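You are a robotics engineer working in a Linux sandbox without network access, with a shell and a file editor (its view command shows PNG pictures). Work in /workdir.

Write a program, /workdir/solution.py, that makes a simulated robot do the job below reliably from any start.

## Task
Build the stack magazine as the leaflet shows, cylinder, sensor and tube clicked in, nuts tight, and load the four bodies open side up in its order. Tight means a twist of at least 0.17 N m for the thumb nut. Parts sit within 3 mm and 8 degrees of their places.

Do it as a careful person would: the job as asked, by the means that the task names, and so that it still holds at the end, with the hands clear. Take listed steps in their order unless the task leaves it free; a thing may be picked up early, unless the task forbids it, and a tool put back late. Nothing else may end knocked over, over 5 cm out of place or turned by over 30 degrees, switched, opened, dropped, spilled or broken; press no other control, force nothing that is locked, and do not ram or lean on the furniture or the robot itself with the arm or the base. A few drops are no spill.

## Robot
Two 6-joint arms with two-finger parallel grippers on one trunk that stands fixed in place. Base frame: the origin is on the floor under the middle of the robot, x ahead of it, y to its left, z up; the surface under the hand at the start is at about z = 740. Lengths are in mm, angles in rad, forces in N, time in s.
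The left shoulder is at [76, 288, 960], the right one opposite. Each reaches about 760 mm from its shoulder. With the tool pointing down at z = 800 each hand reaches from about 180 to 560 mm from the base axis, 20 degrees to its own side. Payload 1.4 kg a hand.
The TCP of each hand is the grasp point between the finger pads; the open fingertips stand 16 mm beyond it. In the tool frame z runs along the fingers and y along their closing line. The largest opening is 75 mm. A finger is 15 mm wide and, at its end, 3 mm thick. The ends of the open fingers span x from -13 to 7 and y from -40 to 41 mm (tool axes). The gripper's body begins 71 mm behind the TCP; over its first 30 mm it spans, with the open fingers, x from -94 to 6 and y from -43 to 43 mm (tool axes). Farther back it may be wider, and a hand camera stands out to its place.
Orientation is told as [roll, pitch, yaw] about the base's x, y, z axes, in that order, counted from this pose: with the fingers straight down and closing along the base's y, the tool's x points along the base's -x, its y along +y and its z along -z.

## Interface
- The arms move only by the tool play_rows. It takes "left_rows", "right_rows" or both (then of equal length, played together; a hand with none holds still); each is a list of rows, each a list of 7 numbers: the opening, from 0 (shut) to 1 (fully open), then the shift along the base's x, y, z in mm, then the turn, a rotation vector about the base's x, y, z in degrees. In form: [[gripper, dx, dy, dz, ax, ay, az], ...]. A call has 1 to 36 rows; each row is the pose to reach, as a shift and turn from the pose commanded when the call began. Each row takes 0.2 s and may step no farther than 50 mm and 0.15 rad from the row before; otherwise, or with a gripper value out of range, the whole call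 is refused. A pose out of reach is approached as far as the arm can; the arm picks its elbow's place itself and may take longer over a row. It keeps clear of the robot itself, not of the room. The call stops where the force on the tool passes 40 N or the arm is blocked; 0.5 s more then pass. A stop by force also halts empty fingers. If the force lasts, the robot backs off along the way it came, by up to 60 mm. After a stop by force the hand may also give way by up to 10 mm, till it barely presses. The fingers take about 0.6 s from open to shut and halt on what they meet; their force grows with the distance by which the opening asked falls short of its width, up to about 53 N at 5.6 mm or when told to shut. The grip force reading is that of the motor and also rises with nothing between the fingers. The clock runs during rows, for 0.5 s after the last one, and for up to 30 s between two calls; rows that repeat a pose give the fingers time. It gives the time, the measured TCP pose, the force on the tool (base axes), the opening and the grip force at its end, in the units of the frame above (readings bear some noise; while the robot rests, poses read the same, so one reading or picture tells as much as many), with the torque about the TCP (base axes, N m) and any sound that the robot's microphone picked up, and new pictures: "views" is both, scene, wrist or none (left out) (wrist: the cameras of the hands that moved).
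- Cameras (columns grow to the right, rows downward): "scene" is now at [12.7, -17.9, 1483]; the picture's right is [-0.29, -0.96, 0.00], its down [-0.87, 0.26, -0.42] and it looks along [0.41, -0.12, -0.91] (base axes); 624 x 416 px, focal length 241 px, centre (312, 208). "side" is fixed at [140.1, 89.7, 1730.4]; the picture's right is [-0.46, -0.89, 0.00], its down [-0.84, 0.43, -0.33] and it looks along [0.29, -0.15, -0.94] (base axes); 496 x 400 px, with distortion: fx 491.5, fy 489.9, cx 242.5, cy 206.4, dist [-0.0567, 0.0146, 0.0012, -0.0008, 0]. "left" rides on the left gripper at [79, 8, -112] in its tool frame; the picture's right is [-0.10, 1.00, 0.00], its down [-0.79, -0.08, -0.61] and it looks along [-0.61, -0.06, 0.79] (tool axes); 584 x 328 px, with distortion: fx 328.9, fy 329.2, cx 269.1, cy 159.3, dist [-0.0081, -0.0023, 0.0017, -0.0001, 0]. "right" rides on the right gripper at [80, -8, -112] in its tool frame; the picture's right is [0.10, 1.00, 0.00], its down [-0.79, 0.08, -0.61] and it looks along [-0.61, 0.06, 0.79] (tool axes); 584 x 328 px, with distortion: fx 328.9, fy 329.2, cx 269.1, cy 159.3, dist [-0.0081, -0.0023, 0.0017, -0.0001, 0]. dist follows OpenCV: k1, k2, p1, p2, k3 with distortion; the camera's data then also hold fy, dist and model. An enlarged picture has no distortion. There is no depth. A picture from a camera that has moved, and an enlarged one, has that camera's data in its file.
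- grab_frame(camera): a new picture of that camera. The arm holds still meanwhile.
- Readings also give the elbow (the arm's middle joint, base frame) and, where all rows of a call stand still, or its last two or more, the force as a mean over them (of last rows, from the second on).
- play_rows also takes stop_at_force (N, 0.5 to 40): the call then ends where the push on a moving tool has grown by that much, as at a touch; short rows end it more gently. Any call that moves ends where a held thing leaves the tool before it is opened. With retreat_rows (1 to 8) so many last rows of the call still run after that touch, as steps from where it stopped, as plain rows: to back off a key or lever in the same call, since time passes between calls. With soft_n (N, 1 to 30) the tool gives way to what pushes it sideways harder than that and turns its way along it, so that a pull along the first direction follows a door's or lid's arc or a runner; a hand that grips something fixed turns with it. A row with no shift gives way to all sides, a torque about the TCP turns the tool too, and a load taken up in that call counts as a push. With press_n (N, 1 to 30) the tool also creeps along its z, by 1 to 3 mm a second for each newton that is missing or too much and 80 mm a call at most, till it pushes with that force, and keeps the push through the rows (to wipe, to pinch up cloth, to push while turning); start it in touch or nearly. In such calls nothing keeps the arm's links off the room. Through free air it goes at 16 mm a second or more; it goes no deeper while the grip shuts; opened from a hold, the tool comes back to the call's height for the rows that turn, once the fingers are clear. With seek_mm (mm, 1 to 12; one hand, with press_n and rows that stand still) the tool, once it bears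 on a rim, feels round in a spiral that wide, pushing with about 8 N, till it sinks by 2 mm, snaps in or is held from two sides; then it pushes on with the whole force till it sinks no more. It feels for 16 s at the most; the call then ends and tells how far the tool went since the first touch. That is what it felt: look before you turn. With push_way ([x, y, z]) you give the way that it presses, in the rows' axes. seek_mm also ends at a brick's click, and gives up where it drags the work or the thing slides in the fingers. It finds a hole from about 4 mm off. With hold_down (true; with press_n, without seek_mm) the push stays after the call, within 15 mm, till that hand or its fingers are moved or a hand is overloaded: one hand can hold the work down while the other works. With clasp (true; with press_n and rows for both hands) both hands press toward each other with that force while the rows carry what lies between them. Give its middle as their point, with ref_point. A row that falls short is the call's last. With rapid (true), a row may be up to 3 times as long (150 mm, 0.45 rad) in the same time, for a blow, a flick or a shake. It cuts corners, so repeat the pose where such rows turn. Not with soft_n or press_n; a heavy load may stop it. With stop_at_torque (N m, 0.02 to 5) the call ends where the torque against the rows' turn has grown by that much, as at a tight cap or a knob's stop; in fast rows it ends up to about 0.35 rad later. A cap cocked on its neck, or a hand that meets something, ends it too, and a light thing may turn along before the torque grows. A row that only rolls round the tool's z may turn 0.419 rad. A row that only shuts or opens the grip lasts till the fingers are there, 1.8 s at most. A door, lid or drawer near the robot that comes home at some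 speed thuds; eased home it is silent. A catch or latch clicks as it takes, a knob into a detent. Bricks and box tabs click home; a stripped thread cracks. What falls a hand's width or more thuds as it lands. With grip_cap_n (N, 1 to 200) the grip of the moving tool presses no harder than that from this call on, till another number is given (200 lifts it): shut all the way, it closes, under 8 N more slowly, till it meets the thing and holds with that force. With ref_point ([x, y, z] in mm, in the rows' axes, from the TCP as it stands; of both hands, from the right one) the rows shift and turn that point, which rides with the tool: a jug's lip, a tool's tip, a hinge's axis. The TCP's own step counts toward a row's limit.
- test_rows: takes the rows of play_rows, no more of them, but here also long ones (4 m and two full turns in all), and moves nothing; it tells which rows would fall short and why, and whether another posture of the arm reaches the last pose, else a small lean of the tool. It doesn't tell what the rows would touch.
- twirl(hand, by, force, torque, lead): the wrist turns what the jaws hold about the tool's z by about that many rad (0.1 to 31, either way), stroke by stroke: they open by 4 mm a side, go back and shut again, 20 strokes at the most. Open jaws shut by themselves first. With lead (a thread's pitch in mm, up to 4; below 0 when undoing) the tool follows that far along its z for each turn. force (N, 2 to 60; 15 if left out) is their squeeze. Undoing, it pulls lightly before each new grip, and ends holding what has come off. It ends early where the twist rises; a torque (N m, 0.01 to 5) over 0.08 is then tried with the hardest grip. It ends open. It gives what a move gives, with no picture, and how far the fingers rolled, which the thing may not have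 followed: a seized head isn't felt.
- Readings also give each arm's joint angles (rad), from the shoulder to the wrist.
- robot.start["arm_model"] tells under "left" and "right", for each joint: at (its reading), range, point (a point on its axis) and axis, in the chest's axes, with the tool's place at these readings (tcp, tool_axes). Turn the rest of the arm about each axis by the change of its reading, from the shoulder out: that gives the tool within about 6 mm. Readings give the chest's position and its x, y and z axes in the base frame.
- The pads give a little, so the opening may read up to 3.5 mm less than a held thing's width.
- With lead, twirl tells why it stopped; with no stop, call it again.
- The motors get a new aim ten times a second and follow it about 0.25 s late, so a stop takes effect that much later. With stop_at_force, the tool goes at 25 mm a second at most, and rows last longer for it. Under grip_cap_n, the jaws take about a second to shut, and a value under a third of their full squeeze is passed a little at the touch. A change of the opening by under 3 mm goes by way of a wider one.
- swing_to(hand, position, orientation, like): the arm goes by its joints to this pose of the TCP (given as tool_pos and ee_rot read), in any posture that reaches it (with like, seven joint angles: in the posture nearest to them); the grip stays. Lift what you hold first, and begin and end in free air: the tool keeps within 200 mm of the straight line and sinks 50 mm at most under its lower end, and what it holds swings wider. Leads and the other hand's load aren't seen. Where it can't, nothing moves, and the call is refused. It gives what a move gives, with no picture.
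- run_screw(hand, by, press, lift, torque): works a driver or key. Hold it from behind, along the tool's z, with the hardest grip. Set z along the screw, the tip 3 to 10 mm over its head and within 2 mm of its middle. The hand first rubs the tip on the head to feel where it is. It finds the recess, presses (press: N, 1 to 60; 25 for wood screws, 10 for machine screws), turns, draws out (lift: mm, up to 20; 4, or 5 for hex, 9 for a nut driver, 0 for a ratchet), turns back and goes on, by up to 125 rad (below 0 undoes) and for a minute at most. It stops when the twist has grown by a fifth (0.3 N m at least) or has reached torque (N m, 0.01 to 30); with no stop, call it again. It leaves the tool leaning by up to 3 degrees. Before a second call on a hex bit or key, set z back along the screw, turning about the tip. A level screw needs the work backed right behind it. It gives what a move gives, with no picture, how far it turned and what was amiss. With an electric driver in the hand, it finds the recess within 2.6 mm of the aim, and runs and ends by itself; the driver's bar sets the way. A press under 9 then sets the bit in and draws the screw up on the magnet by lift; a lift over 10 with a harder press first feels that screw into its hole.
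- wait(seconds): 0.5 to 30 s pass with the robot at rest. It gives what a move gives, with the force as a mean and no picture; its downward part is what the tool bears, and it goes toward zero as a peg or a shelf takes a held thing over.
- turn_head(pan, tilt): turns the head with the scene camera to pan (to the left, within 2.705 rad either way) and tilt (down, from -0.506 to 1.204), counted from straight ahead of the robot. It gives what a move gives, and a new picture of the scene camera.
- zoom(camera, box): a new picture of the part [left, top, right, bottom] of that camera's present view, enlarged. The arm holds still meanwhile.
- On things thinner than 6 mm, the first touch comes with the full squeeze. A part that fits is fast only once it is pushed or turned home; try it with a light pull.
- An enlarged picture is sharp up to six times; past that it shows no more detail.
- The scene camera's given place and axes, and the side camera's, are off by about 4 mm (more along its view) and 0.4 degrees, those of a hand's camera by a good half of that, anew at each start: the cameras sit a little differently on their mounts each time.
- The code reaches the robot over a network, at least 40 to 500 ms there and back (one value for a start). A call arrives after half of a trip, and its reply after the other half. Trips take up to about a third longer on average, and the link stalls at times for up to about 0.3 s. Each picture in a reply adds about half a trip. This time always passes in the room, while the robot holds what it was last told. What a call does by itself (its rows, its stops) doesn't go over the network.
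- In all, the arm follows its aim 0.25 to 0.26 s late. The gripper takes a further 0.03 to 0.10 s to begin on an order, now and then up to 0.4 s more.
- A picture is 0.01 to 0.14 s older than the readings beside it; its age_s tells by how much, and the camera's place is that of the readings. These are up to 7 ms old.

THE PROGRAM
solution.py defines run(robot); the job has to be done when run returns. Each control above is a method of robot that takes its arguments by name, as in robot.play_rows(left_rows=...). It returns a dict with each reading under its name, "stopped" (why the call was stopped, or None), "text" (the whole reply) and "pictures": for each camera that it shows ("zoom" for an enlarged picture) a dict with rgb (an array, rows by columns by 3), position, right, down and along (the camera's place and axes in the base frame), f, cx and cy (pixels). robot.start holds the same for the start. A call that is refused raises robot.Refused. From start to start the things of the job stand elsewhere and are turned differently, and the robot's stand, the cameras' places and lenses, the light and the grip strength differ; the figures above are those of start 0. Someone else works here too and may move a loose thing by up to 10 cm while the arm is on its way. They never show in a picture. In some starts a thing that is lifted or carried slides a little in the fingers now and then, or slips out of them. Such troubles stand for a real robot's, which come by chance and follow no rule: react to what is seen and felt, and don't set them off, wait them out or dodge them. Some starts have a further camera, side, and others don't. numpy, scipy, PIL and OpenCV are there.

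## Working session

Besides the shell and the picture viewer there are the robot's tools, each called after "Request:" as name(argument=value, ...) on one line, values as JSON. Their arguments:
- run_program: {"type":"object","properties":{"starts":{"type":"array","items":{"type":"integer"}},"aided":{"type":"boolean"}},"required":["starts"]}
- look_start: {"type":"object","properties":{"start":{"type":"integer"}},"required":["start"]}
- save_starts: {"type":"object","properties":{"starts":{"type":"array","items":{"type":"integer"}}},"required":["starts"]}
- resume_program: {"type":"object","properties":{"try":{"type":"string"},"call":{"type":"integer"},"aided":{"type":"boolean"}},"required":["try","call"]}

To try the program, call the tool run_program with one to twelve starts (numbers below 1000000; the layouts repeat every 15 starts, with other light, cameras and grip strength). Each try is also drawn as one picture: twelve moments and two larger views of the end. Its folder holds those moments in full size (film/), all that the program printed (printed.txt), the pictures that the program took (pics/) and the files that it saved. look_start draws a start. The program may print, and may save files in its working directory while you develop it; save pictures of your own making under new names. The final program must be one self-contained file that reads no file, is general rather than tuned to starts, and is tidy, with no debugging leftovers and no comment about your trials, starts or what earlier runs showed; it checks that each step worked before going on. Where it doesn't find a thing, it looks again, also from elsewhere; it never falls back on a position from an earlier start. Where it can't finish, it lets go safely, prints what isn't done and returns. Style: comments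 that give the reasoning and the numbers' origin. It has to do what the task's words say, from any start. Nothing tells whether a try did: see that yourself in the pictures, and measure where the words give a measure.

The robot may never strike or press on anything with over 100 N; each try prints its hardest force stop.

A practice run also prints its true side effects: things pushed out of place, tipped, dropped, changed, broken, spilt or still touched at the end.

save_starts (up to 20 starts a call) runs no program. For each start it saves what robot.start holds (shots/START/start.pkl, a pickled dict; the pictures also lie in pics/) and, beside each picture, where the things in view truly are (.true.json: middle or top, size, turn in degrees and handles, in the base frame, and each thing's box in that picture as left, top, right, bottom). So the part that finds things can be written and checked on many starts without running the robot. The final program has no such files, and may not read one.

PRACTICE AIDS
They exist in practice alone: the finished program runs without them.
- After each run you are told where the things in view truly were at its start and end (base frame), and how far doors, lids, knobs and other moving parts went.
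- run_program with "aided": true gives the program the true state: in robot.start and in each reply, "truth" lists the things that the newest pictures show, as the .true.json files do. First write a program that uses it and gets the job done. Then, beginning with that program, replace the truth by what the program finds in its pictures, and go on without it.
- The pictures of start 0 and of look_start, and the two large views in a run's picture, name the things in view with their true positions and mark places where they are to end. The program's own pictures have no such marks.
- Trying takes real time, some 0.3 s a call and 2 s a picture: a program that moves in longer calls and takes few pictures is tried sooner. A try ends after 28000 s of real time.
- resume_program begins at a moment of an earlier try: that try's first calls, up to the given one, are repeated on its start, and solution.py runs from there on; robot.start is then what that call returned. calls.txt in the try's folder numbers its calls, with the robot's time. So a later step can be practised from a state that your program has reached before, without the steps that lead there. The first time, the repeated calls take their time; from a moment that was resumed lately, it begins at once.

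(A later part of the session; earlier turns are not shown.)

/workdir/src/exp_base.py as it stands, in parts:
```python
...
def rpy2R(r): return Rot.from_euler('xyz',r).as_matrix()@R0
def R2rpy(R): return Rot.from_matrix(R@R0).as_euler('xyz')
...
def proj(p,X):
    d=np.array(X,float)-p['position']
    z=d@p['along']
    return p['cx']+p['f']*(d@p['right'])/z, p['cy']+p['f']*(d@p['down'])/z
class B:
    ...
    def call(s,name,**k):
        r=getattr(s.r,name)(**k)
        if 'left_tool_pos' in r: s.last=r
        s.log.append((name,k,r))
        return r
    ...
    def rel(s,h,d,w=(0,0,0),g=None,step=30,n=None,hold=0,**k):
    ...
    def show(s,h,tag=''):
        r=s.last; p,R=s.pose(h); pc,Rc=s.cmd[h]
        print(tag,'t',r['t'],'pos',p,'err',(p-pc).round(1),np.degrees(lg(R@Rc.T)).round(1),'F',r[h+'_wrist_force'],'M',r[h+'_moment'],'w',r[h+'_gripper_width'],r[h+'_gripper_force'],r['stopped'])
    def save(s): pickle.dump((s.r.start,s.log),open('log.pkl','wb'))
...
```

```bash
cd /workdir; cat > src/10_geometry.py <<'EOF'
import itertools

import cv2
import numpy as np
from scipy import ndimage
from scipy.spatial.transform import Rotation

# ---------------------------------------------------------------------------
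# Geometry. Lengths are in mm, angles in rad; a pose is a 4 x 4 matrix.
# ---------------------------------------------------------------------------

DEG = np.pi / 180
EX, EY, EZ = np.eye(3)
DOWN = np.diag([-1.0, 1.0, -1.0])  # the tool's axes at roll = pitch = yaw = 0


def unit(v):
    return v / np.maximum(np.linalg.norm(v, axis=-1, keepdims=True), 1e-9)


def norm(v):
    return float(np.linalg.norm(v))


def wrap(angle, period=2 * np.pi):
    return (angle + period / 2) % period - period / 2


def rot(vector):
    return cv2.Rodrigues(np.array(vector, float))[0]


def rotvec(matrix):
    return Rotation.from_matrix(matrix[:3, :3]).as_rotvec()


def pose(position=(0, 0, 0), axes=None):
    out = np.eye(4)
    out[:3, 3] = position
    if axes is not None:
        out[:3, :3] = axes
    return out


def flat_pose(x, y, z, yaw):
    c, s = np.cos(yaw), np.sin(yaw)
    return np.array([[c, -s, 0, x], [s, c, 0, y], [0, 0, 1, z], [0, 0, 0, 1.0]])


def inv(p):
    return pose(-p[:3, :3].T @ p[:3, 3], p[:3, :3].T)


def apply(p, points):
    return np.asarray(points, float) @ p[:3, :3].T + p[:3, 3]


def shifted(p, shift):
    return pose(p[:3, 3] + shift, p[:3, :3])


def yaw_of(p):
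    return float(np.arctan2(p[1, 0] - p[0, 1], p[0, 0] + p[1, 1]))


def tilt_of(p):
    return float(np.arccos(np.clip(p[2, 2], -1, 1)))


def step_pose(step):
    """The pose of a small step: a shift and a rotation vector."""
    return pose(step[:3], rot(step[3:]))


def pose_step(p):
    return np.r_[p[:3, 3], rotvec(p)]


def skew(v):
    return np.array([[0, -v[2], v[1]], [v[2], 0, -v[0]], [-v[1], v[0], 0.0]])


def adjoint(p):
    """Turns a small step in the frame p into the same step in p's parent frame."""
    out = np.zeros((6, 6))
    out[:3, :3] = out[3:, 3:] = p[:3, :3]
    out[:3, 3:] = skew(p[:3, 3]) @ p[:3, :3]
    return out


def between(a, b, share):
    turn = rot(share * rotvec(b[:3, :3] @ a[:3, :3].T))
    return pose(a[:3, 3] + share * (b[:3, 3] - a[:3, 3]), turn @ a[:3, :3])


def spread(shift, turn):
    """The covariance of a small step with these deviations along and about its axes."""
    return np.diag(np.r_[np.ones(3) * shift, np.ones(3) * turn] ** 2)
EOF
cat > src/20_shapes.py <<'EOF'


# ---------------------------------------------------------------------------
# Shapes: convex solids with bores, their edges, and what a ray meets.
# ---------------------------------------------------------------------------

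# Each material's colour as a share of the table's brightness, read off pictures. Bare metal
# mirrors its surroundings, so its edges are sought with either sign of contrast.
COLOURS = {
    "table": (1.0, 1.0, 1.0), "metal": (0.85, 0.92, 1.05), "black": (0.15, 0.15, 0.18),
    "finger": (0.27, 0.27, 0.27), "white": (1.15, 1.15, 1.2), "label": (1.2, 1.2, 1.25),
    "yellow": (1.05, 0.85, 0.15), "brass": (0.8, 0.68, 0.35), "blue": (0.1, 0.35, 0.9),
    "red": (0.6, 0.12, 0.12), "glass": (0.45, 0.7, 0.95), "hole": (0.3, 0.3, 0.3),
    "purple": (0.4, 0.18, 0.6), "teal": (0.1, 0.5, 0.5),
}
MATERIALS = list(COLOURS)
PALETTE = np.array(list(COLOURS.values()))
TABLE, METAL, BLACK, FINGER = range(4)


class Solid:
    """The space inside some planes and, if a radius is given, inside a round wall."""

    def __init__(self, normals, offsets, material, centre=None, axis=None, radius=None):
        self.normals, self.offsets = np.array(normals, float), np.array(offsets, float)
        self.material = MATERIALS.index(material)
        self.centre, self.axis, self.radius = centre, axis, radius
        self.bores = []

    def span(self, eye, rays):
        """Where rays enter and leave the solid, and the surface normals there."""
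        slope = rays @ self.normals.T
        slope[np.abs(slope) < 1e-9] = 1e-9
        t = (self.offsets - self.normals @ eye) / slope
        enter, leave = np.where(slope < 0, t, -1e9), np.where(slope > 0, t, 1e9)
        n_in, n_out = self.normals[enter.argmax(1)], self.normals[leave.argmin(1)]
        enter, leave = enter.max(1), leave.min(1)
        if self.radius:
            o = eye - self.centre
            o = o - self.axis * (o @ self.axis)
            d = rays - np.outer(rays @ self.axis, self.axis)
            a, b = (d * d).sum(1) + 1e-12, d @ o
            square = b * b - a * (o @ o - self.radius ** 2)
            root = np.sqrt(np.maximum(square, 0))
            t0, t1 = (-b - root) / a, np.where(square > 0, (-b + root) / a, -1e9)
            n_in = np.where((t0 > enter)[:, None], (o + d * t0[:, None]) / self.radius, n_in)
            n_out = np.where((t1 < leave)[:, None], (o + d * t1[:, None]) / self.radius, n_out)
            enter, leave = np.maximum(enter, t0), np.minimum(leave, t1)
        return enter, leave, n_in, n_out

    def hit(self, eye, rays):
        enter, leave, normal, _ = self.span(eye, rays)
        material = np.full(len(rays), self.material)
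        for bore in self.bores:
            b0, b1, _, wall = bore.span(eye, rays)
            inside = (b0 <= enter + 1e-6) & (enter < b1)
            enter = np.where(inside, b1, enter)
            normal = np.where(inside[:, None], -wall, normal)
            material[inside] = bore.material
        return np.where((enter < leave) & (enter > 0), enter, np.inf), normal, material


def round_solid(start, axis, length, radius, material):
    start = np.array(start, float)
    return Solid([-axis, axis], [-axis @ start, axis @ start + length], material,
                 start, axis, radius)


class Shape:
    """A rigid thing: solids that hide what lies behind them, and the edges that they show."""

    def __init__(self, spacing):
        self.spacing = spacing  # mm between two probes along an edge
        self.solids, self.barrels = [], []
        self.points, self.tangents = np.zeros((0, 3)), np.zeros((0, 3))
        self.corners = np.zeros((0, 3))
        self.counts = None

    def count(self, length):
        return max(1, int(round(length / self.spacing)))

    def line(self, a, b):
        a, b = np.array(a, float), np.array(b, float)
        n = self.count(norm(b - a))
        self.points = np.r_[self.points, a + np.outer((np.arange(n) + 0.5) / n, b - a)]
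        self.tangents = np.r_[self.tangents, np.tile(unit(b - a), (n, 1))]
        self.corners = np.r_[self.corners, [a, b]]

    def circle(self, centre, axis, radius):
        n = max(12, self.count(2 * np.pi * radius))
        angle = np.arange(n)[:, None] * 2 * np.pi / n
        u = np.roll(axis, 1)
        out = np.cos(angle) * u + np.sin(angle) * np.cross(axis, u)
        self.points = np.r_[self.points, centre + radius * out]
        self.tangents = np.r_[self.tangents, np.cross(axis, out)]
        self.corners = np.r_[self.corners, (centre + radius * out)[::max(1, n // 12)]]

    def prism(self, outline, low, high, material, axis=2):
        """A convex outline, in the two other axes, drawn out along one axis."""
        others = [k for k in range(3) if k != axis]
        ring = np.zeros((len(outline), 3))
        ring[:, others] = outline
        along = np.eye(3)[axis]
        normals, offsets = [-along, along], [-low, high]
        for a, b in zip(ring, np.roll(ring, -1, 0)):
            normal = unit(np.cross(b - a, along))
            normal *= np.sign(normal @ (a - ring.mean(0)))
            normals.append(normal)
            offsets.append(normal @ a)
            self.line(a + low * along, b + low * along)
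            self.line(a + high * along, b + high * along)
            self.line(a + low * along, a + high * along)
        self.solids.append(Solid(normals, offsets, material))

    def box(self, x, y, z, material):
        self.prism([(x[0], y[0]), (x[1], y[0]), (x[1], y[1]), (x[0], y[1])], *z, material)

    def rod(self, start, length, radius, material, axis=EZ):
        solid = round_solid(start, axis, length, radius, material)
        self.solids.append(solid)
        self.barrels.append((solid.centre, axis, length, radius, self.count(length)))
        self.circle(solid.centre, axis, radius)
        self.circle(solid.centre + length * axis, axis, radius)

    def bore(self, start, length, radius, material):
        """An upright hole in the solid that was added last."""
        hole = round_solid(np.subtract(start, 0.01 * EZ), EZ, length + 0.02, radius, material)
        self.solids[-1].bores.append(hole)
        self.circle(np.array(start, float), EZ, radius)
        self.circle(start + length * EZ, EZ, radius)

    def edges(self, eye):
        """Points and tangents of all edges, with the outlines of round walls as seen from eye."""
        points, tangents = [self.points], [self.tangents]
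        for start, axis, length, radius, n in self.barrels:
            out = eye - start - axis * ((eye - start) @ axis)
            cos = min(radius / max(norm(out), 1e-6), 1.0)
            for side in (-1, 1):
                rim = unit(out) * cos + side * np.sqrt(1 - cos ** 2) * np.cross(axis, unit(out))
                points.append(start + radius * rim + np.outer((np.arange(n) + 0.5) / n, length * axis))
                tangents.append(np.tile(axis, (n, 1)))
        return np.concatenate(points), np.concatenate(tangents)


def cast(items, rays):
    """What rays from the camera meet first; items are (shape, pose in the camera's frame)."""
    depth, normal = np.full(len(rays), np.inf), np.zeros((len(rays), 3))
    material = np.full(len(rays), TABLE)
    for shape, place in items:
        eye, local = inv(place)[:3, 3], rays @ place[:3, :3]
        for solid in shape.solids:
            t, n, m = solid.hit(eye, local)
            nearer = t < depth
            depth[nearer], material[nearer] = t[nearer], m[nearer]
            normal[nearer] = n[nearer] @ place[:3, :3].T
    return depth, normal, material
EOF
cat > src/40_vision.py <<'EOF'


# ---------------------------------------------------------------------------
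# Vision: fit a shape's edges to a picture.
# ---------------------------------------------------------------------------

class View:
    """A picture with its lens, and the camera's place as the robot reads it."""

    def __init__(self, picture):
        self.rgb = np.asarray(picture["rgb"], np.float32)
        self.size = np.array(self.rgb.shape[1::-1])
        self.f = np.array([picture["f"], picture.get("fy", picture["f"])], float)
        self.centre = np.array([picture["cx"], picture["cy"]]) - 0.5  # pixel 0 spans 0 to 1
        self.dist = np.array(picture.get("dist", np.zeros(5)), float)
        axes = np.c_[picture["right"], picture["down"], picture["along"]]
        self.pose = pose(picture["position"], Rotation.from_matrix(axes).as_matrix())

    def project(self, points):
        """Pixels of points that are given in the camera's frame."""
        xy = points[..., :2] / np.maximum(points[..., 2:], 1.0)
        if self.dist.any():
            k1, k2, p1, p2, _ = self.dist
            x, y = xy[..., 0], xy[..., 1]
            r2 = np.minimum(x * x + y * y, 2.0)  # the polynomial folds back far outside the picture
            gain = 1 + r2 * (k1 + k2 * r2)
            xy = np.stack([x * gain + 2 * p1 * x * y + p2 * (r2 + 2 * x * x),
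                           y * gain + 2 * p2 * x * y + p1 * (r2 + 2 * y * y)], -1)
        return xy * self.f + self.centre

    def inside(self, pixels, margin=0.0):
        return ((pixels >= margin) & (pixels <= self.size - 1 - margin)).all(-1)

    def sample(self, pixels):
        pixels = pixels.astype(np.float32)
        return cv2.remap(self.rgb, pixels[..., 0], pixels[..., 1], cv2.INTER_LINEAR,
                         borderMode=cv2.BORDER_REPLICATE)


class Probes:
    """The edge points of a shape that a view should show, and what lies to either side of each."""

    def __init__(self, view, shape, place, others=(), reach=0.0):
        self.view = view
        local, tangents = shape.edges(inv(place)[:3, 3])
        points = apply(place, local)
        pixels = view.project(points)
        index = np.flatnonzero(view.inside(pixels, 3) & (points[:, 2] > 30))
        points, pixels, tangents = points[index], pixels[index], tangents[index] @ place[:3, :3].T
        along = view.project(points + 0.1 * tangents) - pixels
        scale = view.f[0] / points[:, 2]  # pixels to the mm
        stretch = np.linalg.norm(along, axis=1) / (0.1 * scale)
        normals = unit(along)[:, ::-1] * [1, -1]
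        # Rays 1.2 pixels (0.25 mm at least) to either side tell which materials meet at the edge.
        aside = np.c_[normals, np.zeros(len(index))] * np.maximum(0.25, 1.2 / scale)[:, None]
        rays = unit(np.concatenate([points, points - aside, points + aside]))
        depth, faces, stuff = (a.reshape(3, len(index), *a.shape[1:])
                               for a in cast([(shape, place), *others], rays))
        distance = np.linalg.norm(points, axis=1)
        keep = (depth[0] > distance - 0.3) & (stretch > 0.3)
        keep &= (depth[1:] > distance - 4 - 3 / scale).all(0)
        same = stuff[1] == stuff[2]
        crease = same & ((faces[1] * faces[2]).sum(1) < 0.8) & ~np.isin(stuff[1], (TABLE, BLACK, FINGER))
        contrast = PALETTE[stuff[2]] - PALETTE[stuff[1]]
        strength = np.linalg.norm(contrast, axis=1)
        signed = strength > np.where((stuff[1:] == METAL).any(0), 0.7, 0.25)
        dim = np.isin(stuff[1:], (BLACK, FINGER)).all(0)
        keep &= (~same | crease) & ~dim
        if others:
            # The outline of a thing in front (a finger, mostly) would be taken for the edge.
            wide = np.c_[normals, np.zeros(len(index))] * np.maximum(0.8, min(reach, 6) / scale)[:, None]
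            front = cast(others, unit(np.concatenate([points - wide, points + wide])))[0]
            keep &= front.reshape(2, -1).min(0) > distance - 8
        self.index, self.local = index[keep], local[index[keep]]
        self.pixels, self.normals, self.scale = pixels[keep], normals[keep], scale[keep]
        self.signed, self.contrast = signed[keep], unit(contrast[keep])
        self.sides = stuff[1:, keep]
        # Creases are rounded and metal has highlights, so outlines of known contrast count most.
        self.weight = np.where(signed, 1.0, np.where(same, 0.25, 0.35))[keep]
        self.weight *= np.minimum(1.0, stretch[keep])

    def __len__(self):
        return len(self.index)

    def respond(self, reach, blur=1.0):
        """The edge's strength (grey levels a pixel) at each whole offset along the normals."""
        pad = int(3 * blur + 1)
        offsets = np.arange(-reach - pad, reach + pad + 1.0)
        pixels = self.pixels[:, None] + offsets[:, None] * self.normals[:, None]
        along = (self.normals[:, ::-1] * [1, -1])[:, None]
        profile = sum(self.view.sample(pixels + k * along) for k in (-1.2, 0, 1.2)) / 3
        slope = ndimage.gaussian_filter1d(profile, blur, axis=1, order=1)[:, pad:-pad]
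        strength = np.where(self.signed[:, None], np.einsum("nkc,nc->nk", slope, self.contrast),
                            np.linalg.norm(slope, axis=2))
        return np.maximum(strength, 0)

    def scan(self, reach):
        """Finds each probe's candidate edges, to a fraction of a pixel."""
        s = self.respond(reach)
        left, mid, right = s[:, :-2], s[:, 1:-1], s[:, 2:]
        peak = (mid > left) & (mid >= right) & (mid > 2.5)  # about three times the grain
        fraction = 0.5 * (left - right) / np.minimum(left - 2 * mid + right, -1e-6)
        self.offsets = np.arange(1.0 - reach, reach) + np.where(peak, fraction, 0)
        self.peaks = np.where(peak, mid, 0)

    def misses(self, pixels, width):
        """How far the best edge lies from these pixels along the normals, and its strength."""
        gaps = self.offsets - ((pixels - self.pixels) * self.normals).sum(1)[:, None]
        best = (self.peaks ** 0.7 * np.exp(-0.5 * (gaps / np.reshape(width, (-1, 1))) ** 2)).argmax(1)
        rows = np.arange(len(best))
        return gaps[rows, best], self.peaks[rows, best]

    def slopes(self, place):
        """How each probe moves along its normal with a small step of the shape in its own frame."""
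        points = apply(place, self.local)
        n = self.normals * self.view.f
        push = np.c_[n, -(n * points[:, :2]).sum(1) / points[:, 2]] / points[:, 2:]
        push = push @ place[:3, :3]
        return np.c_[push, np.cross(self.local, push)]
EOF
cat > tools/lib.py <<'EOF'
import glob,os,pickle,sys
import numpy as np
np.set_printoptions(suppress=True,precision=2,linewidth=170)
_src=''.join(open(f).read() for f in sorted(glob.glob('/workdir/src/[0-9]*.py')))
exec(compile(_src,'solution_all','exec'))
open('/tmp/solution_all.py','w').write(_src)
def loadlog(n):
    return pickle.load(open(glob.glob(f'/workdir/runs/{n:03d}_*/log.pkl')[0],'rb'))
def bright(rgb,g=0.6): return ((np.clip(rgb,0,255)/255.)**g*255).astype('u1')[...,::-1].copy()
def draw(view,items,sc=2,g=0.6,crop=False,others=()):
    im=cv2.resize(bright(view.rgb,g),None,fx=sc,fy=sc,interpolation=cv2.INTER_CUBIC); allp=[]
    for k,(sh,pl) in enumerate(items):
        p=Probes(view,sh,pl,[it for j,it in enumerate(items) if j!=k]+list(others))
        for u,s in zip(p.pixels,p.signed):
            c=(u+0.5)*sc-0.5
            cv2.circle(im,(int(c[0]*16),int(c[1]*16)),14,(0,0,255) if s else (0,200,0),-1,cv2.LINE_AA,4)
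        allp.append(p.pixels)
    if crop:
        a=np.concatenate(allp)
        if len(a):
            lo=np.maximum((a.min(0)-15)*sc,0).astype(int); hi=((a.max(0)+15)*sc).astype(int)
            im=im[lo[1]:hi[1],lo[0]:hi[0]]
    return im
def tile(ims,cols,f='/tmp/a.png',w=None):
    if w: ims=[cv2.resize(i,None,fx=min(w[0]/i.shape[1],w[1]/i.shape[0]),fy=min(w[0]/i.shape[1],w[1]/i.shape[0]),interpolation=cv2.INTER_AREA) for i in ims]
    W=max(i.shape[1] for i in ims); H=max(i.shape[0] for i in ims)
    M=np.zeros((H*((len(ims)+cols-1)//cols),W*cols,3),'u1')
    for k,i in enumerate(ims): M[k//cols*H:k//cols*H+i.shape[0],k%cols*W:k%cols*W+i.shape[1]]=i
    cv2.imwrite(f,M)
def truth_pose(t):
    return flat_pose(t['centre'][0],t['centre'][1],t['foot_top_z'][0],t['yaw']*DEG)
EOF
cat > src/50_arm.py <<'EOF'


# ---------------------------------------------------------------------------
# The arm's kinematics. The lengths come from robot.start["arm_model"].
# ---------------------------------------------------------------------------

HANDS = ("left", "right")
SHOULDERS = {"left": np.array([60.0, 300.0, 960.0]), "right": np.array([60.0, -300.0, 960.0])}
UPPER_ARM, FOREARM, WRIST_LINK, SHOULDER_OUT = 264.0, 252.25, 74.0, 20.0
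FOREARM_BEND = 0.2402  # the forearm's line against its joint's zero
WRIST_IN_TOOL = np.array([-44.0, 0.0, -166.3])  # where the last two axes cross
# Swing, shoulder, elbow, pitch, sway, roll. The elbow's lower end is where the arm is stretched.
JOINT_LOW = np.array([-2.5, -1.536, FOREARM_BEND, -1.536, -1.536, -2.059])
JOINT_HIGH = np.array([2.5, 2.059, 3.054, 1.536, 1.536, 2.059])


def posture(hand, tools):
    """Joint angles, points on the joints' axes and those axes, for one tool pose or many."""
    tools = np.asarray(tools)
    x, z = tools[..., :3, 0], tools[..., :3, 2]
    wrist = tools[..., :3, 3] + tools[..., :3, :3] @ WRIST_IN_TOOL
    foot = np.broadcast_to(SHOULDERS[hand], wrist.shape)
    out = unit((wrist - foot) * [1, 1, 0])
    across = np.cross(EZ, out)
    sway = np.arcsin(np.clip((z * across).sum(-1), -1, 1))
    link = unit(z - across * np.sin(sway)[..., None])
    sway_axis = np.cross(across, link)
    roll = np.arctan2((np.cross(sway_axis, x) * z).sum(-1), (sway_axis * x).sum(-1))
    shoulder, pitch_point = foot + SHOULDER_OUT * out, wrist - WRIST_LINK * link
    far, high = ((pitch_point - shoulder) * out).sum(-1), (pitch_point - shoulder)[..., 2]
    cos = (far ** 2 + high ** 2 - UPPER_ARM ** 2 - FOREARM ** 2) / (2 * UPPER_ARM * FOREARM)
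    bend = np.arccos(np.clip(cos, -1, 1))
    lift = np.arctan2(far, high) - np.arctan2(FOREARM * np.sin(bend), UPPER_ARM + FOREARM * np.cos(bend))
    elbow = shoulder + UPPER_ARM * (np.sin(lift)[..., None] * out + np.cos(lift)[..., None] * EZ)
    pitch = wrap(np.arctan2((link * out).sum(-1), link[..., 2]) - lift - bend - FOREARM_BEND)
    angles = np.stack([np.arctan2(out[..., 1], out[..., 0]), lift,
                       bend + FOREARM_BEND - np.maximum(cos - 1, 0), pitch, sway, roll], -1)
    points = np.stack([foot, shoulder, elbow, pitch_point, wrist, wrist], -2)
    axes = np.stack([np.broadcast_to(EZ, out.shape), across, across, across, sway_axis, z], -2)
    return angles, points, axes


def slack(hand, tools):
    """How far (rad) the tightest joint is from its end; below zero the pose is out of reach."""
    angles = posture(hand, tools)[0]
    room = np.minimum(angles - JOINT_LOW, JOINT_HIGH - angles)
    room[..., 2] = np.minimum(room[..., 2], 0.4 * (angles[..., 2] - JOINT_LOW[2]))  # stretching gains little
    return room.min(-1)
EOF
python3 - <<'EOF'
exec(open('/workdir/tools/lib.py').read())
s,log=loadlog(4)
for n,k,r in log:
    if n=='play_rows' and 'left_rows' in k:
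        T=pose(r['left_tool_pos'],Rotation.from_euler('xyz',r['left_ee_rot']).as_matrix()@DOWN)
        a,p,x=posture('left',T); print(a,np.array(r['left_joint angles']),p[2],r['left_elbow'],slack('left',T))
for z in (755,780,810,850,900,950):
    print(z,[max([r for r in range(200,760,2) if slack('left',pose((60+r,300,z),rot(-l*DEG*EY)@DOWN))>0.08]) for l in (0,5,10,15,20,30,40,45,50)], [min([r for r in range(60,760,2) if slack('left',pose((60+r,300,z),rot(-l*DEG*EY)@DOWN))>0.08]) for l in (0,20)])
EOF
```

```text
[-0.58  0.78  1.06  1.3   0.   -0.58] [0.58 0.78 0.   1.06 1.3  1.57 0.57] [ 232.78  187.93 1147.41] [231.4, 186.8, 1147.6] 0.2368800915108804
[-0.49  0.86  1.12  1.16  0.   -0.49] [0.49 0.85 0.   1.13 1.16 1.57 0.49] [ 253.84  197.04 1132.92] [251.9, 197.2, 1133.5] 0.3538410994355505
[-0.63  1.14  0.6   1.4   0.   -0.62] [0.63 1.14 0.   0.59 1.41 1.57 0.62] [ 270.08  147.39 1070.72] [270.7, 148.3, 1068.1] 0.13351455208408547
[-0.66  1.3   0.34  1.5   0.   -0.65] [0.66 1.32 0.   0.3  1.52 1.57 0.65] [ 276.55  132.02 1031.74] [278.3, 130.6, 1025.2] 0.03500430571190227
[-0.52  0.88  1.07  1.2  -0.    1.04] [ 0.52  0.88  0.    1.07  1.2   1.57 -1.04] [ 253.19  189.04 1129.04] [254.1, 190.0, 1129.2] 0.33352386862897243
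[-0.64  1.12  0.69  1.33 -0.    0.93] [ 0.64  1.12  0.    0.68  1.34  1.57 -0.93] [ 266.58  145.9  1074.82] [265.4, 146.1, 1072.7] 0.17799748506915614
[-0.63  1.27  0.38  1.55  0.01  0.72] [ 0.63  1.26  0.    0.4   1.53  1.58 -0.72] [ 280.22  139.71 1037.46] [279.4, 137.1, 1041.6] -0.010695608175067317
[-0.82  0.57  1.92  0.1   0.53  0.18] [ 0.82  0.57  0.    1.92  0.1   2.1  -0.18] [ 171.34  181.48 1182.17] [174.2, 180.1, 1182.5] 0.6729316046394912
[-0.92  0.72  1.65  0.28  0.58  0.08] [ 0.92  0.72  0.    1.65  0.27  2.15 -0.08] [ 178.39  145.71 1158.12] [180.3, 145.0, 1159.4] 0.5643057521414064
[-0.25  0.57  1.88  0.43 -0.7   2.05] [ 0.25  0.57  0.    1.87  0.43  0.87 -2.05] [ 217.71  259.73 1182.06] [219.6, 262.7, 1184.1] 0.010904059665460153
[-0.68  1.29  0.32  1.46  0.26 -0.6 ] [0.68 1.29 0.   0.34 1.45 1.83 0.6 ] [ 272.9   127.56 1032.06] [269.3, 129.1, 1032.5] 0.03239158706045314
755 [488, 508, 530, 550, 572, 614, 654, 672, 688] [76, 160]
780 [486, 506, 528, 548, 570, 612, 652, 672, 688] [64, 148]
810 [480, 502, 522, 544, 566, 608, 650, 668, 688] [60, 114]
850 [470, 492, 514, 534, 556, 600, 644, 664, 682] [60, 60]
900 [444, 472, 496, 518, 540, 586, 630, 652, 672] [60, 60]
950 [400, 436, 468, 496, 518, 566, 612, 634, 656] [60, 60]
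```

```bash
cd /workdir; cat > tools/build.sh <<'EOF'
#!/bin/sh
# build.sh [extra files] -> solution.py
cd /workdir; cat src/[0-9]*.py "$@" > solution.py; python3 -m py_compile solution.py
EOF
chmod +x tools/build.sh; cat > /tmp/e.py <<'EOF'
def run(robot):
    b=B(robot); rng=np.random.default_rng(1)
    park={'left':[200,520,1000],'right':[200,-520,1000]}
    mount={h:inv(pose(robot.start[h+'_tool_pos'],rpy2R(robot.start[h+'_ee_rot'])))@View(robot.start['pictures'][h]).pose for h in HANDS}
    for h in HANDS: b.call('swing_to',hand=h,position=park[h],orientation=[0,0,0])
    r=b.call('turn_head',pan=0.0,tilt=1.0)
    things=[t for t in r['truth'] if 'leaf' not in t['name']]
    seen=set()
    for h in HANDS:
        for t in things:
            c=np.array(t['centre']); base='base' in t['name']
            if not base and ((c[1]>0)!=(h=='left') or t['name'] in seen): continue
            seen.add(t['name'])
            k=0
            for _ in range(3000):
                az=np.arctan2(*(c-SHOULDERS[h])[1::-1])
                R=rot((az+rng.uniform(-1.9,1.9))*EZ)@rot(rng.uniform(-0.3,0.3)*EX)@rot(rng.uniform(-0.5,0.25)*EY)@DOWN
                C=R@mount[h][:3,:3]
                d=rng.uniform(200,300) if base else 190+max(t['size'])*0.3
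                aim=c+(np.r_[rng.uniform(-50,50,2),-15] if base else 0)
                cam=aim-d*(C@unit(np.array([0,-0.15,1])))
                T=pose(cam-R@mount[h][:3,3],R)
                if T[2,3]<(835 if base else 815) or slack(h,T)<0.12 or T[0,3]>600: continue
                b.call('swing_to',hand=h,position=list(T[:3,3]+[0,0,0]),orientation=list(R2rpy(R)))
                b.rel(h,[0,0,0],n=2)
                v=View(b.call('grab_frame',camera=h)['pictures'][h])
                b.log[-1][2]['what']=t; b.log[-1][2]['hand']=h
                u=v.project(apply(inv(v.pose),aim))
                w=130 if base or max(t['size'])>80 else 95
                b.call('zoom',camera=h,box=[u[0]-w,max(0,u[1]-w*.56),u[0]+w,u[1]+w*.56])
                b.log[-1][2]['what']=t; b.log[-1][2]['hand']=h
                k+=1
                if k==(14 if base else 6): break
            print(h,t['name'],k)
            p=b.pose(h)[0]; b.rel(h,[-30 if p[0]>350 else 0,0,60])
        for g in (0.7,0.4,0.15,1):
            b.rel(h,[0,0,0],g=g); b.call('grab_frame',camera=h)
        b.call('swing_to',hand=h,position=park[h],orientation=[0,0,0])
    b.call('grab_frame',camera='scene')
    b.save()
EOF
tools/build.sh src/exp_base.py /tmp/e.py
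```

```text
(no output)
```

Request:
run_program(starts=[14,7], aided=true)

```text
start 14: the program ran to its end; ended at 196 s after 287 calls; force stops 2, the hardest at 49 N; side effects: none; picture: runs/007_start14/film.png
truly, at the start (base frame, mm): magazine base middle [468.0, 61.0, 771.0], turned 96.0 degrees; pusher block middle [364.0, 253.0, 751.0], turned -7.0 degrees; tube bridge middle [312.0, 88.0, 747.0], turned -26.0 degrees; wide-bore cylinder body middle [462.0, -210.0, 752.0], turned 32.0 degrees; wide-bore cylinder body middle [306.0, -192.0, 752.0], turned -154.0 degrees; wide-bore cylinder body middle [384.0, -217.0, 752.0], turned 58.0 degrees; wide-bore cylinder body middle [333.0, -364.0, 752.0], turned 59.0 degrees; feed cylinder middle [476.0, 217.0, 756.0], turned 1.0 degrees; light sensor middle [335.0, -75.0, 761.0], turned -115.0 degrees; thumb nut middle [302.0, -22.0, 746.0], turned -25.0 degrees; thumb nut middle [298.0, -280.0, 746.0], turned -85.0 degrees; stack tube middle [506.0, -120.0, 782.0], turned 54.0 degrees
truly, at the end (base frame, mm): magazine base middle [468.0, 61.0, 771.0], turned 96.0 degrees; pusher block middle [364.0, 253.0, 751.0], turned -7.0 degrees; tube bridge middle [312.0, 88.0, 747.0], turned -26.0 degrees; wide-bore cylinder body middle [476.0, -268.0, 752.0], turned 31.0 degrees; wide-bore cylinder body middle [306.0, -192.0, 752.0], turned -154.0 degrees; wide-bore cylinder body middle [384.0, -217.0, 752.0], turned 58.0 degrees; wide-bore cylinder body middle [333.0, -364.0, 752.0], turned 59.0 degrees; feed cylinder middle [476.0, 217.0, 756.0], turned 1.0 degrees; light sensor middle [335.0, -75.0, 761.0], turned -115.0 degrees; thumb nut middle [302.0, -22.0, 746.0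], turned -25.0 degrees; thumb nut middle [298.0, -280.0, 746.0], turned -85.0 degrees; stack tube middle [506.0, -120.0, 782.0], turned 54.0 degrees
left magazine base 14
left pusher block 6
left tube bridge 6
left feed cylinder 6
right magazine base 14
right wide-bore cylinder body 6
right light sensor 6
right thumb nut 0
right stack tube 6

start 7: the program crashed; ended at 295 s after 257 calls; force stops 2, the hardest at 49 N; side effects: none; picture: runs/007_start7/film.png
truly, at the start (base frame, mm): magazine base middle [472.0, -5.0, 771.0], turned -84.0 degrees; pusher block middle [337.0, 282.0, 751.0], turned 82.0 degrees; tube bridge middle [281.0, 45.0, 747.0], turned -49.0 degrees; wide-bore cylinder body middle [422.0, -245.0, 752.0], turned 74.0 degrees; wide-bore cylinder body middle [532.0, -193.0, 752.0], turned 179.0 degrees; wide-bore cylinder body middle [447.0, -178.0, 752.0], turned -72.0 degrees; wide-bore cylinder body middle [650.0, -271.0, 752.0], turned -1.0 degrees; feed cylinder middle [401.0, 197.0, 756.0], turned 84.0 degrees; light sensor middle [313.0, 196.0, 761.0], turned -105.0 degrees; thumb nut middle [566.0, -360.0, 746.0], turned 115.0 degrees; thumb nut middle [347.0, -146.0, 746.0], turned -7.0 degrees; stack tube middle [270.0, -157.0, 782.0], turned 9.0 degrees; magazine leaflet middle [709.0, 17.0, 873.0], turned -92.0 degrees
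truly, at the end (base frame, mm): magazine base middle [472.0, -5.0, 771.0], turned -84.0 degrees; pusher block middle [337.0, 282.0, 751.0], turned 82.0 degrees; tube bridge middle [281.0, 45.0, 747.0], turned -49.0 degrees; wide-bore cylinder body middle [422.0, -245.0, 752.0], turned 74.0 degrees; wide-bore cylinder body middle [532.0, -193.0, 752.0], turned 179.0 degrees; wide-bore cylinder body middle [447.0, -178.0, 752.0], turned -72.0 degrees; wide-bore cylinder body middle [650.0, -271.0, 752.0], turned -1.0 degrees; feed cylinder middle [401.0, 197.0, 756.0], turned 84.0 degrees; light sensor middle [313.0, 196.0, 761.0], turned -105.0 degrees; thumb nut middle [566.0, -360.0, 746.0], turned 115.0 degrees; thumb nut middle [347.0, -146.0, 746.0], turned -7.0 degrees; stack tube middle [270.0, -157.0, 782.0], turned 9.0 degrees; magazine leaflet middle [709.0, 17.0, 873.0], turned -92.0 degrees
left magazine base 14
left pusher block 6
left tube bridge 6
left feed cylinder 6
left light sensor 6
right magazine base 14
right wide-bore cylinder body 6
right thumb nut 0
Traceback (most recent call last):
  File "solution.py", line 484, in run
    b.call('swing_to',hand=h,position=list(T[:3,3]+[0,0,0]),orientation=list(R2rpy(R)))
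    ~~~~~~^^^^^^^^^^^^^^^^^^^^^^^^^^^^^^^^^^^^^^^^^^^^^^^^^^^^^^^^^^^^^^^^^^^^^^^^^^^^^
  File "solution.py", line 438, in call
    r=getattr(s.r,name)(**k)
Refused: it found no way there; nothing moved
```

```bash
cd /workdir
python3 - <<'EOF'
exec(open('/workdir/tools/lib.py').read())
s,log=pickle.load(open('runs/007_start14/log.pkl','rb'))
prev=None; moved=False
for i,(n,k,r) in enumerate(log):
    if r['stopped']: print(i,n,{a:np.round(b,2) if a!='hand' else b for a,b in k.items()},r['stopped'],r['left_tool_pos'],r['right_tool_pos'],r['right_wrist_force'],r['right_joint angles'])
    for t in r.get('truth',[]):
        if 'body' in t['name'] and abs(t['centre'][0]-476)<2 and not moved: moved=True; print('moved seen',i,n)
    if 'body' in r.get('what',{}).get('name','') and n=='zoom': print(i,r['what']['centre'])
print([l for l in log[6][2]['text'].split('\n') if not l.startswith(('left_','right_','chest','head'))],[ (n,r.get('t')) for n,k,r in log[:12]])
EOF
grep -n -i "stop" runs/007_start7/calls.txt | head; ls runs/007_start7/pics | wc -l
```

```text
0 swing_to {'hand': 'left', 'position': array([ 200,  520, 1000]), 'orientation': array([0, 0, 0])} stopped (left hand): the force on the tool passed its limit at 40 N (the readings are from after the stop); the commanded pose is now the measured one [297.0, 435.3, 999.3] [309.5, -243.6, 961.6] [1.7, -0.2, 1.0] [0.188, 0.11, 0.0, 1.784, 1.255, 1.569, 0.188]
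143 swing_to {'hand': 'left', 'position': array([ 200,  520, 1000]), 'orientation': array([0, 0, 0])} stopped (left hand): the force on the tool passed its limit at 49 N (the readings are from after the stop); the commanded pose is now the measured one [385.8, 406.5, 940.0] [199.9, -521.0, 1000.0] [-2.0, 3.1, -2.3] [-0.874, 0.058, 0.0, 1.686, 1.395, 1.574, -0.871]
moved seen 202 play_rows
204 [462.0, -210.0, 752.0]
208 [462.0, -210.0, 752.0]
212 [462.0, -210.0, 752.0]
216 [462.0, -210.0, 752.0]
220 [462.0, -210.0, 752.0]
224 [462.0, -210.0, 752.0]
['2.24 times; it has an f, cx and cy of its own'] [('swing_to', 1.8), ('swing_to', 3.3), ('turn_head', 4.6), ('swing_to', 6.2), ('play_rows', 7.3), ('grab_frame', None), ('zoom', None), ('swing_to', 8.7), ('play_rows', 9.7), ('grab_frame', None), ('zoom', None), ('swing_to', 11.6)]
254
```

```bash
cd /workdir; python3 - <<'EOF'
exec(open('/workdir/tools/lib.py').read())
import json
ims=[]
for i in range(15):
    s=pickle.load(open(f'shots/{i}/start.pkl','rb')); v=View(s['pictures']['scene'])
    X,Y=np.meshgrid(np.arange(1100,100,-3.),np.arange(750,-750,-3.),indexing='ij')
    P=np.stack([X,Y,X*0+740],-1)
    im=bright(v.sample(v.project(apply(inv(v.pose),P))),0.8)
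    for x in range(200,1100,100):
        for y in range(-700,750,100): cv2.circle(im,(int((750-y)/3),int((1100-x)/3)),2 if y%500 and x!=500 else 3,(0,0,255) if y%500 and x!=500 else (0,200,0),-1)
    cv2.putText(im,str(i),(5,25),0,0.9,(0,255,255),2)
    ims.append(im)
tile(ims,4)
EOF
```

```text
(no output)
```

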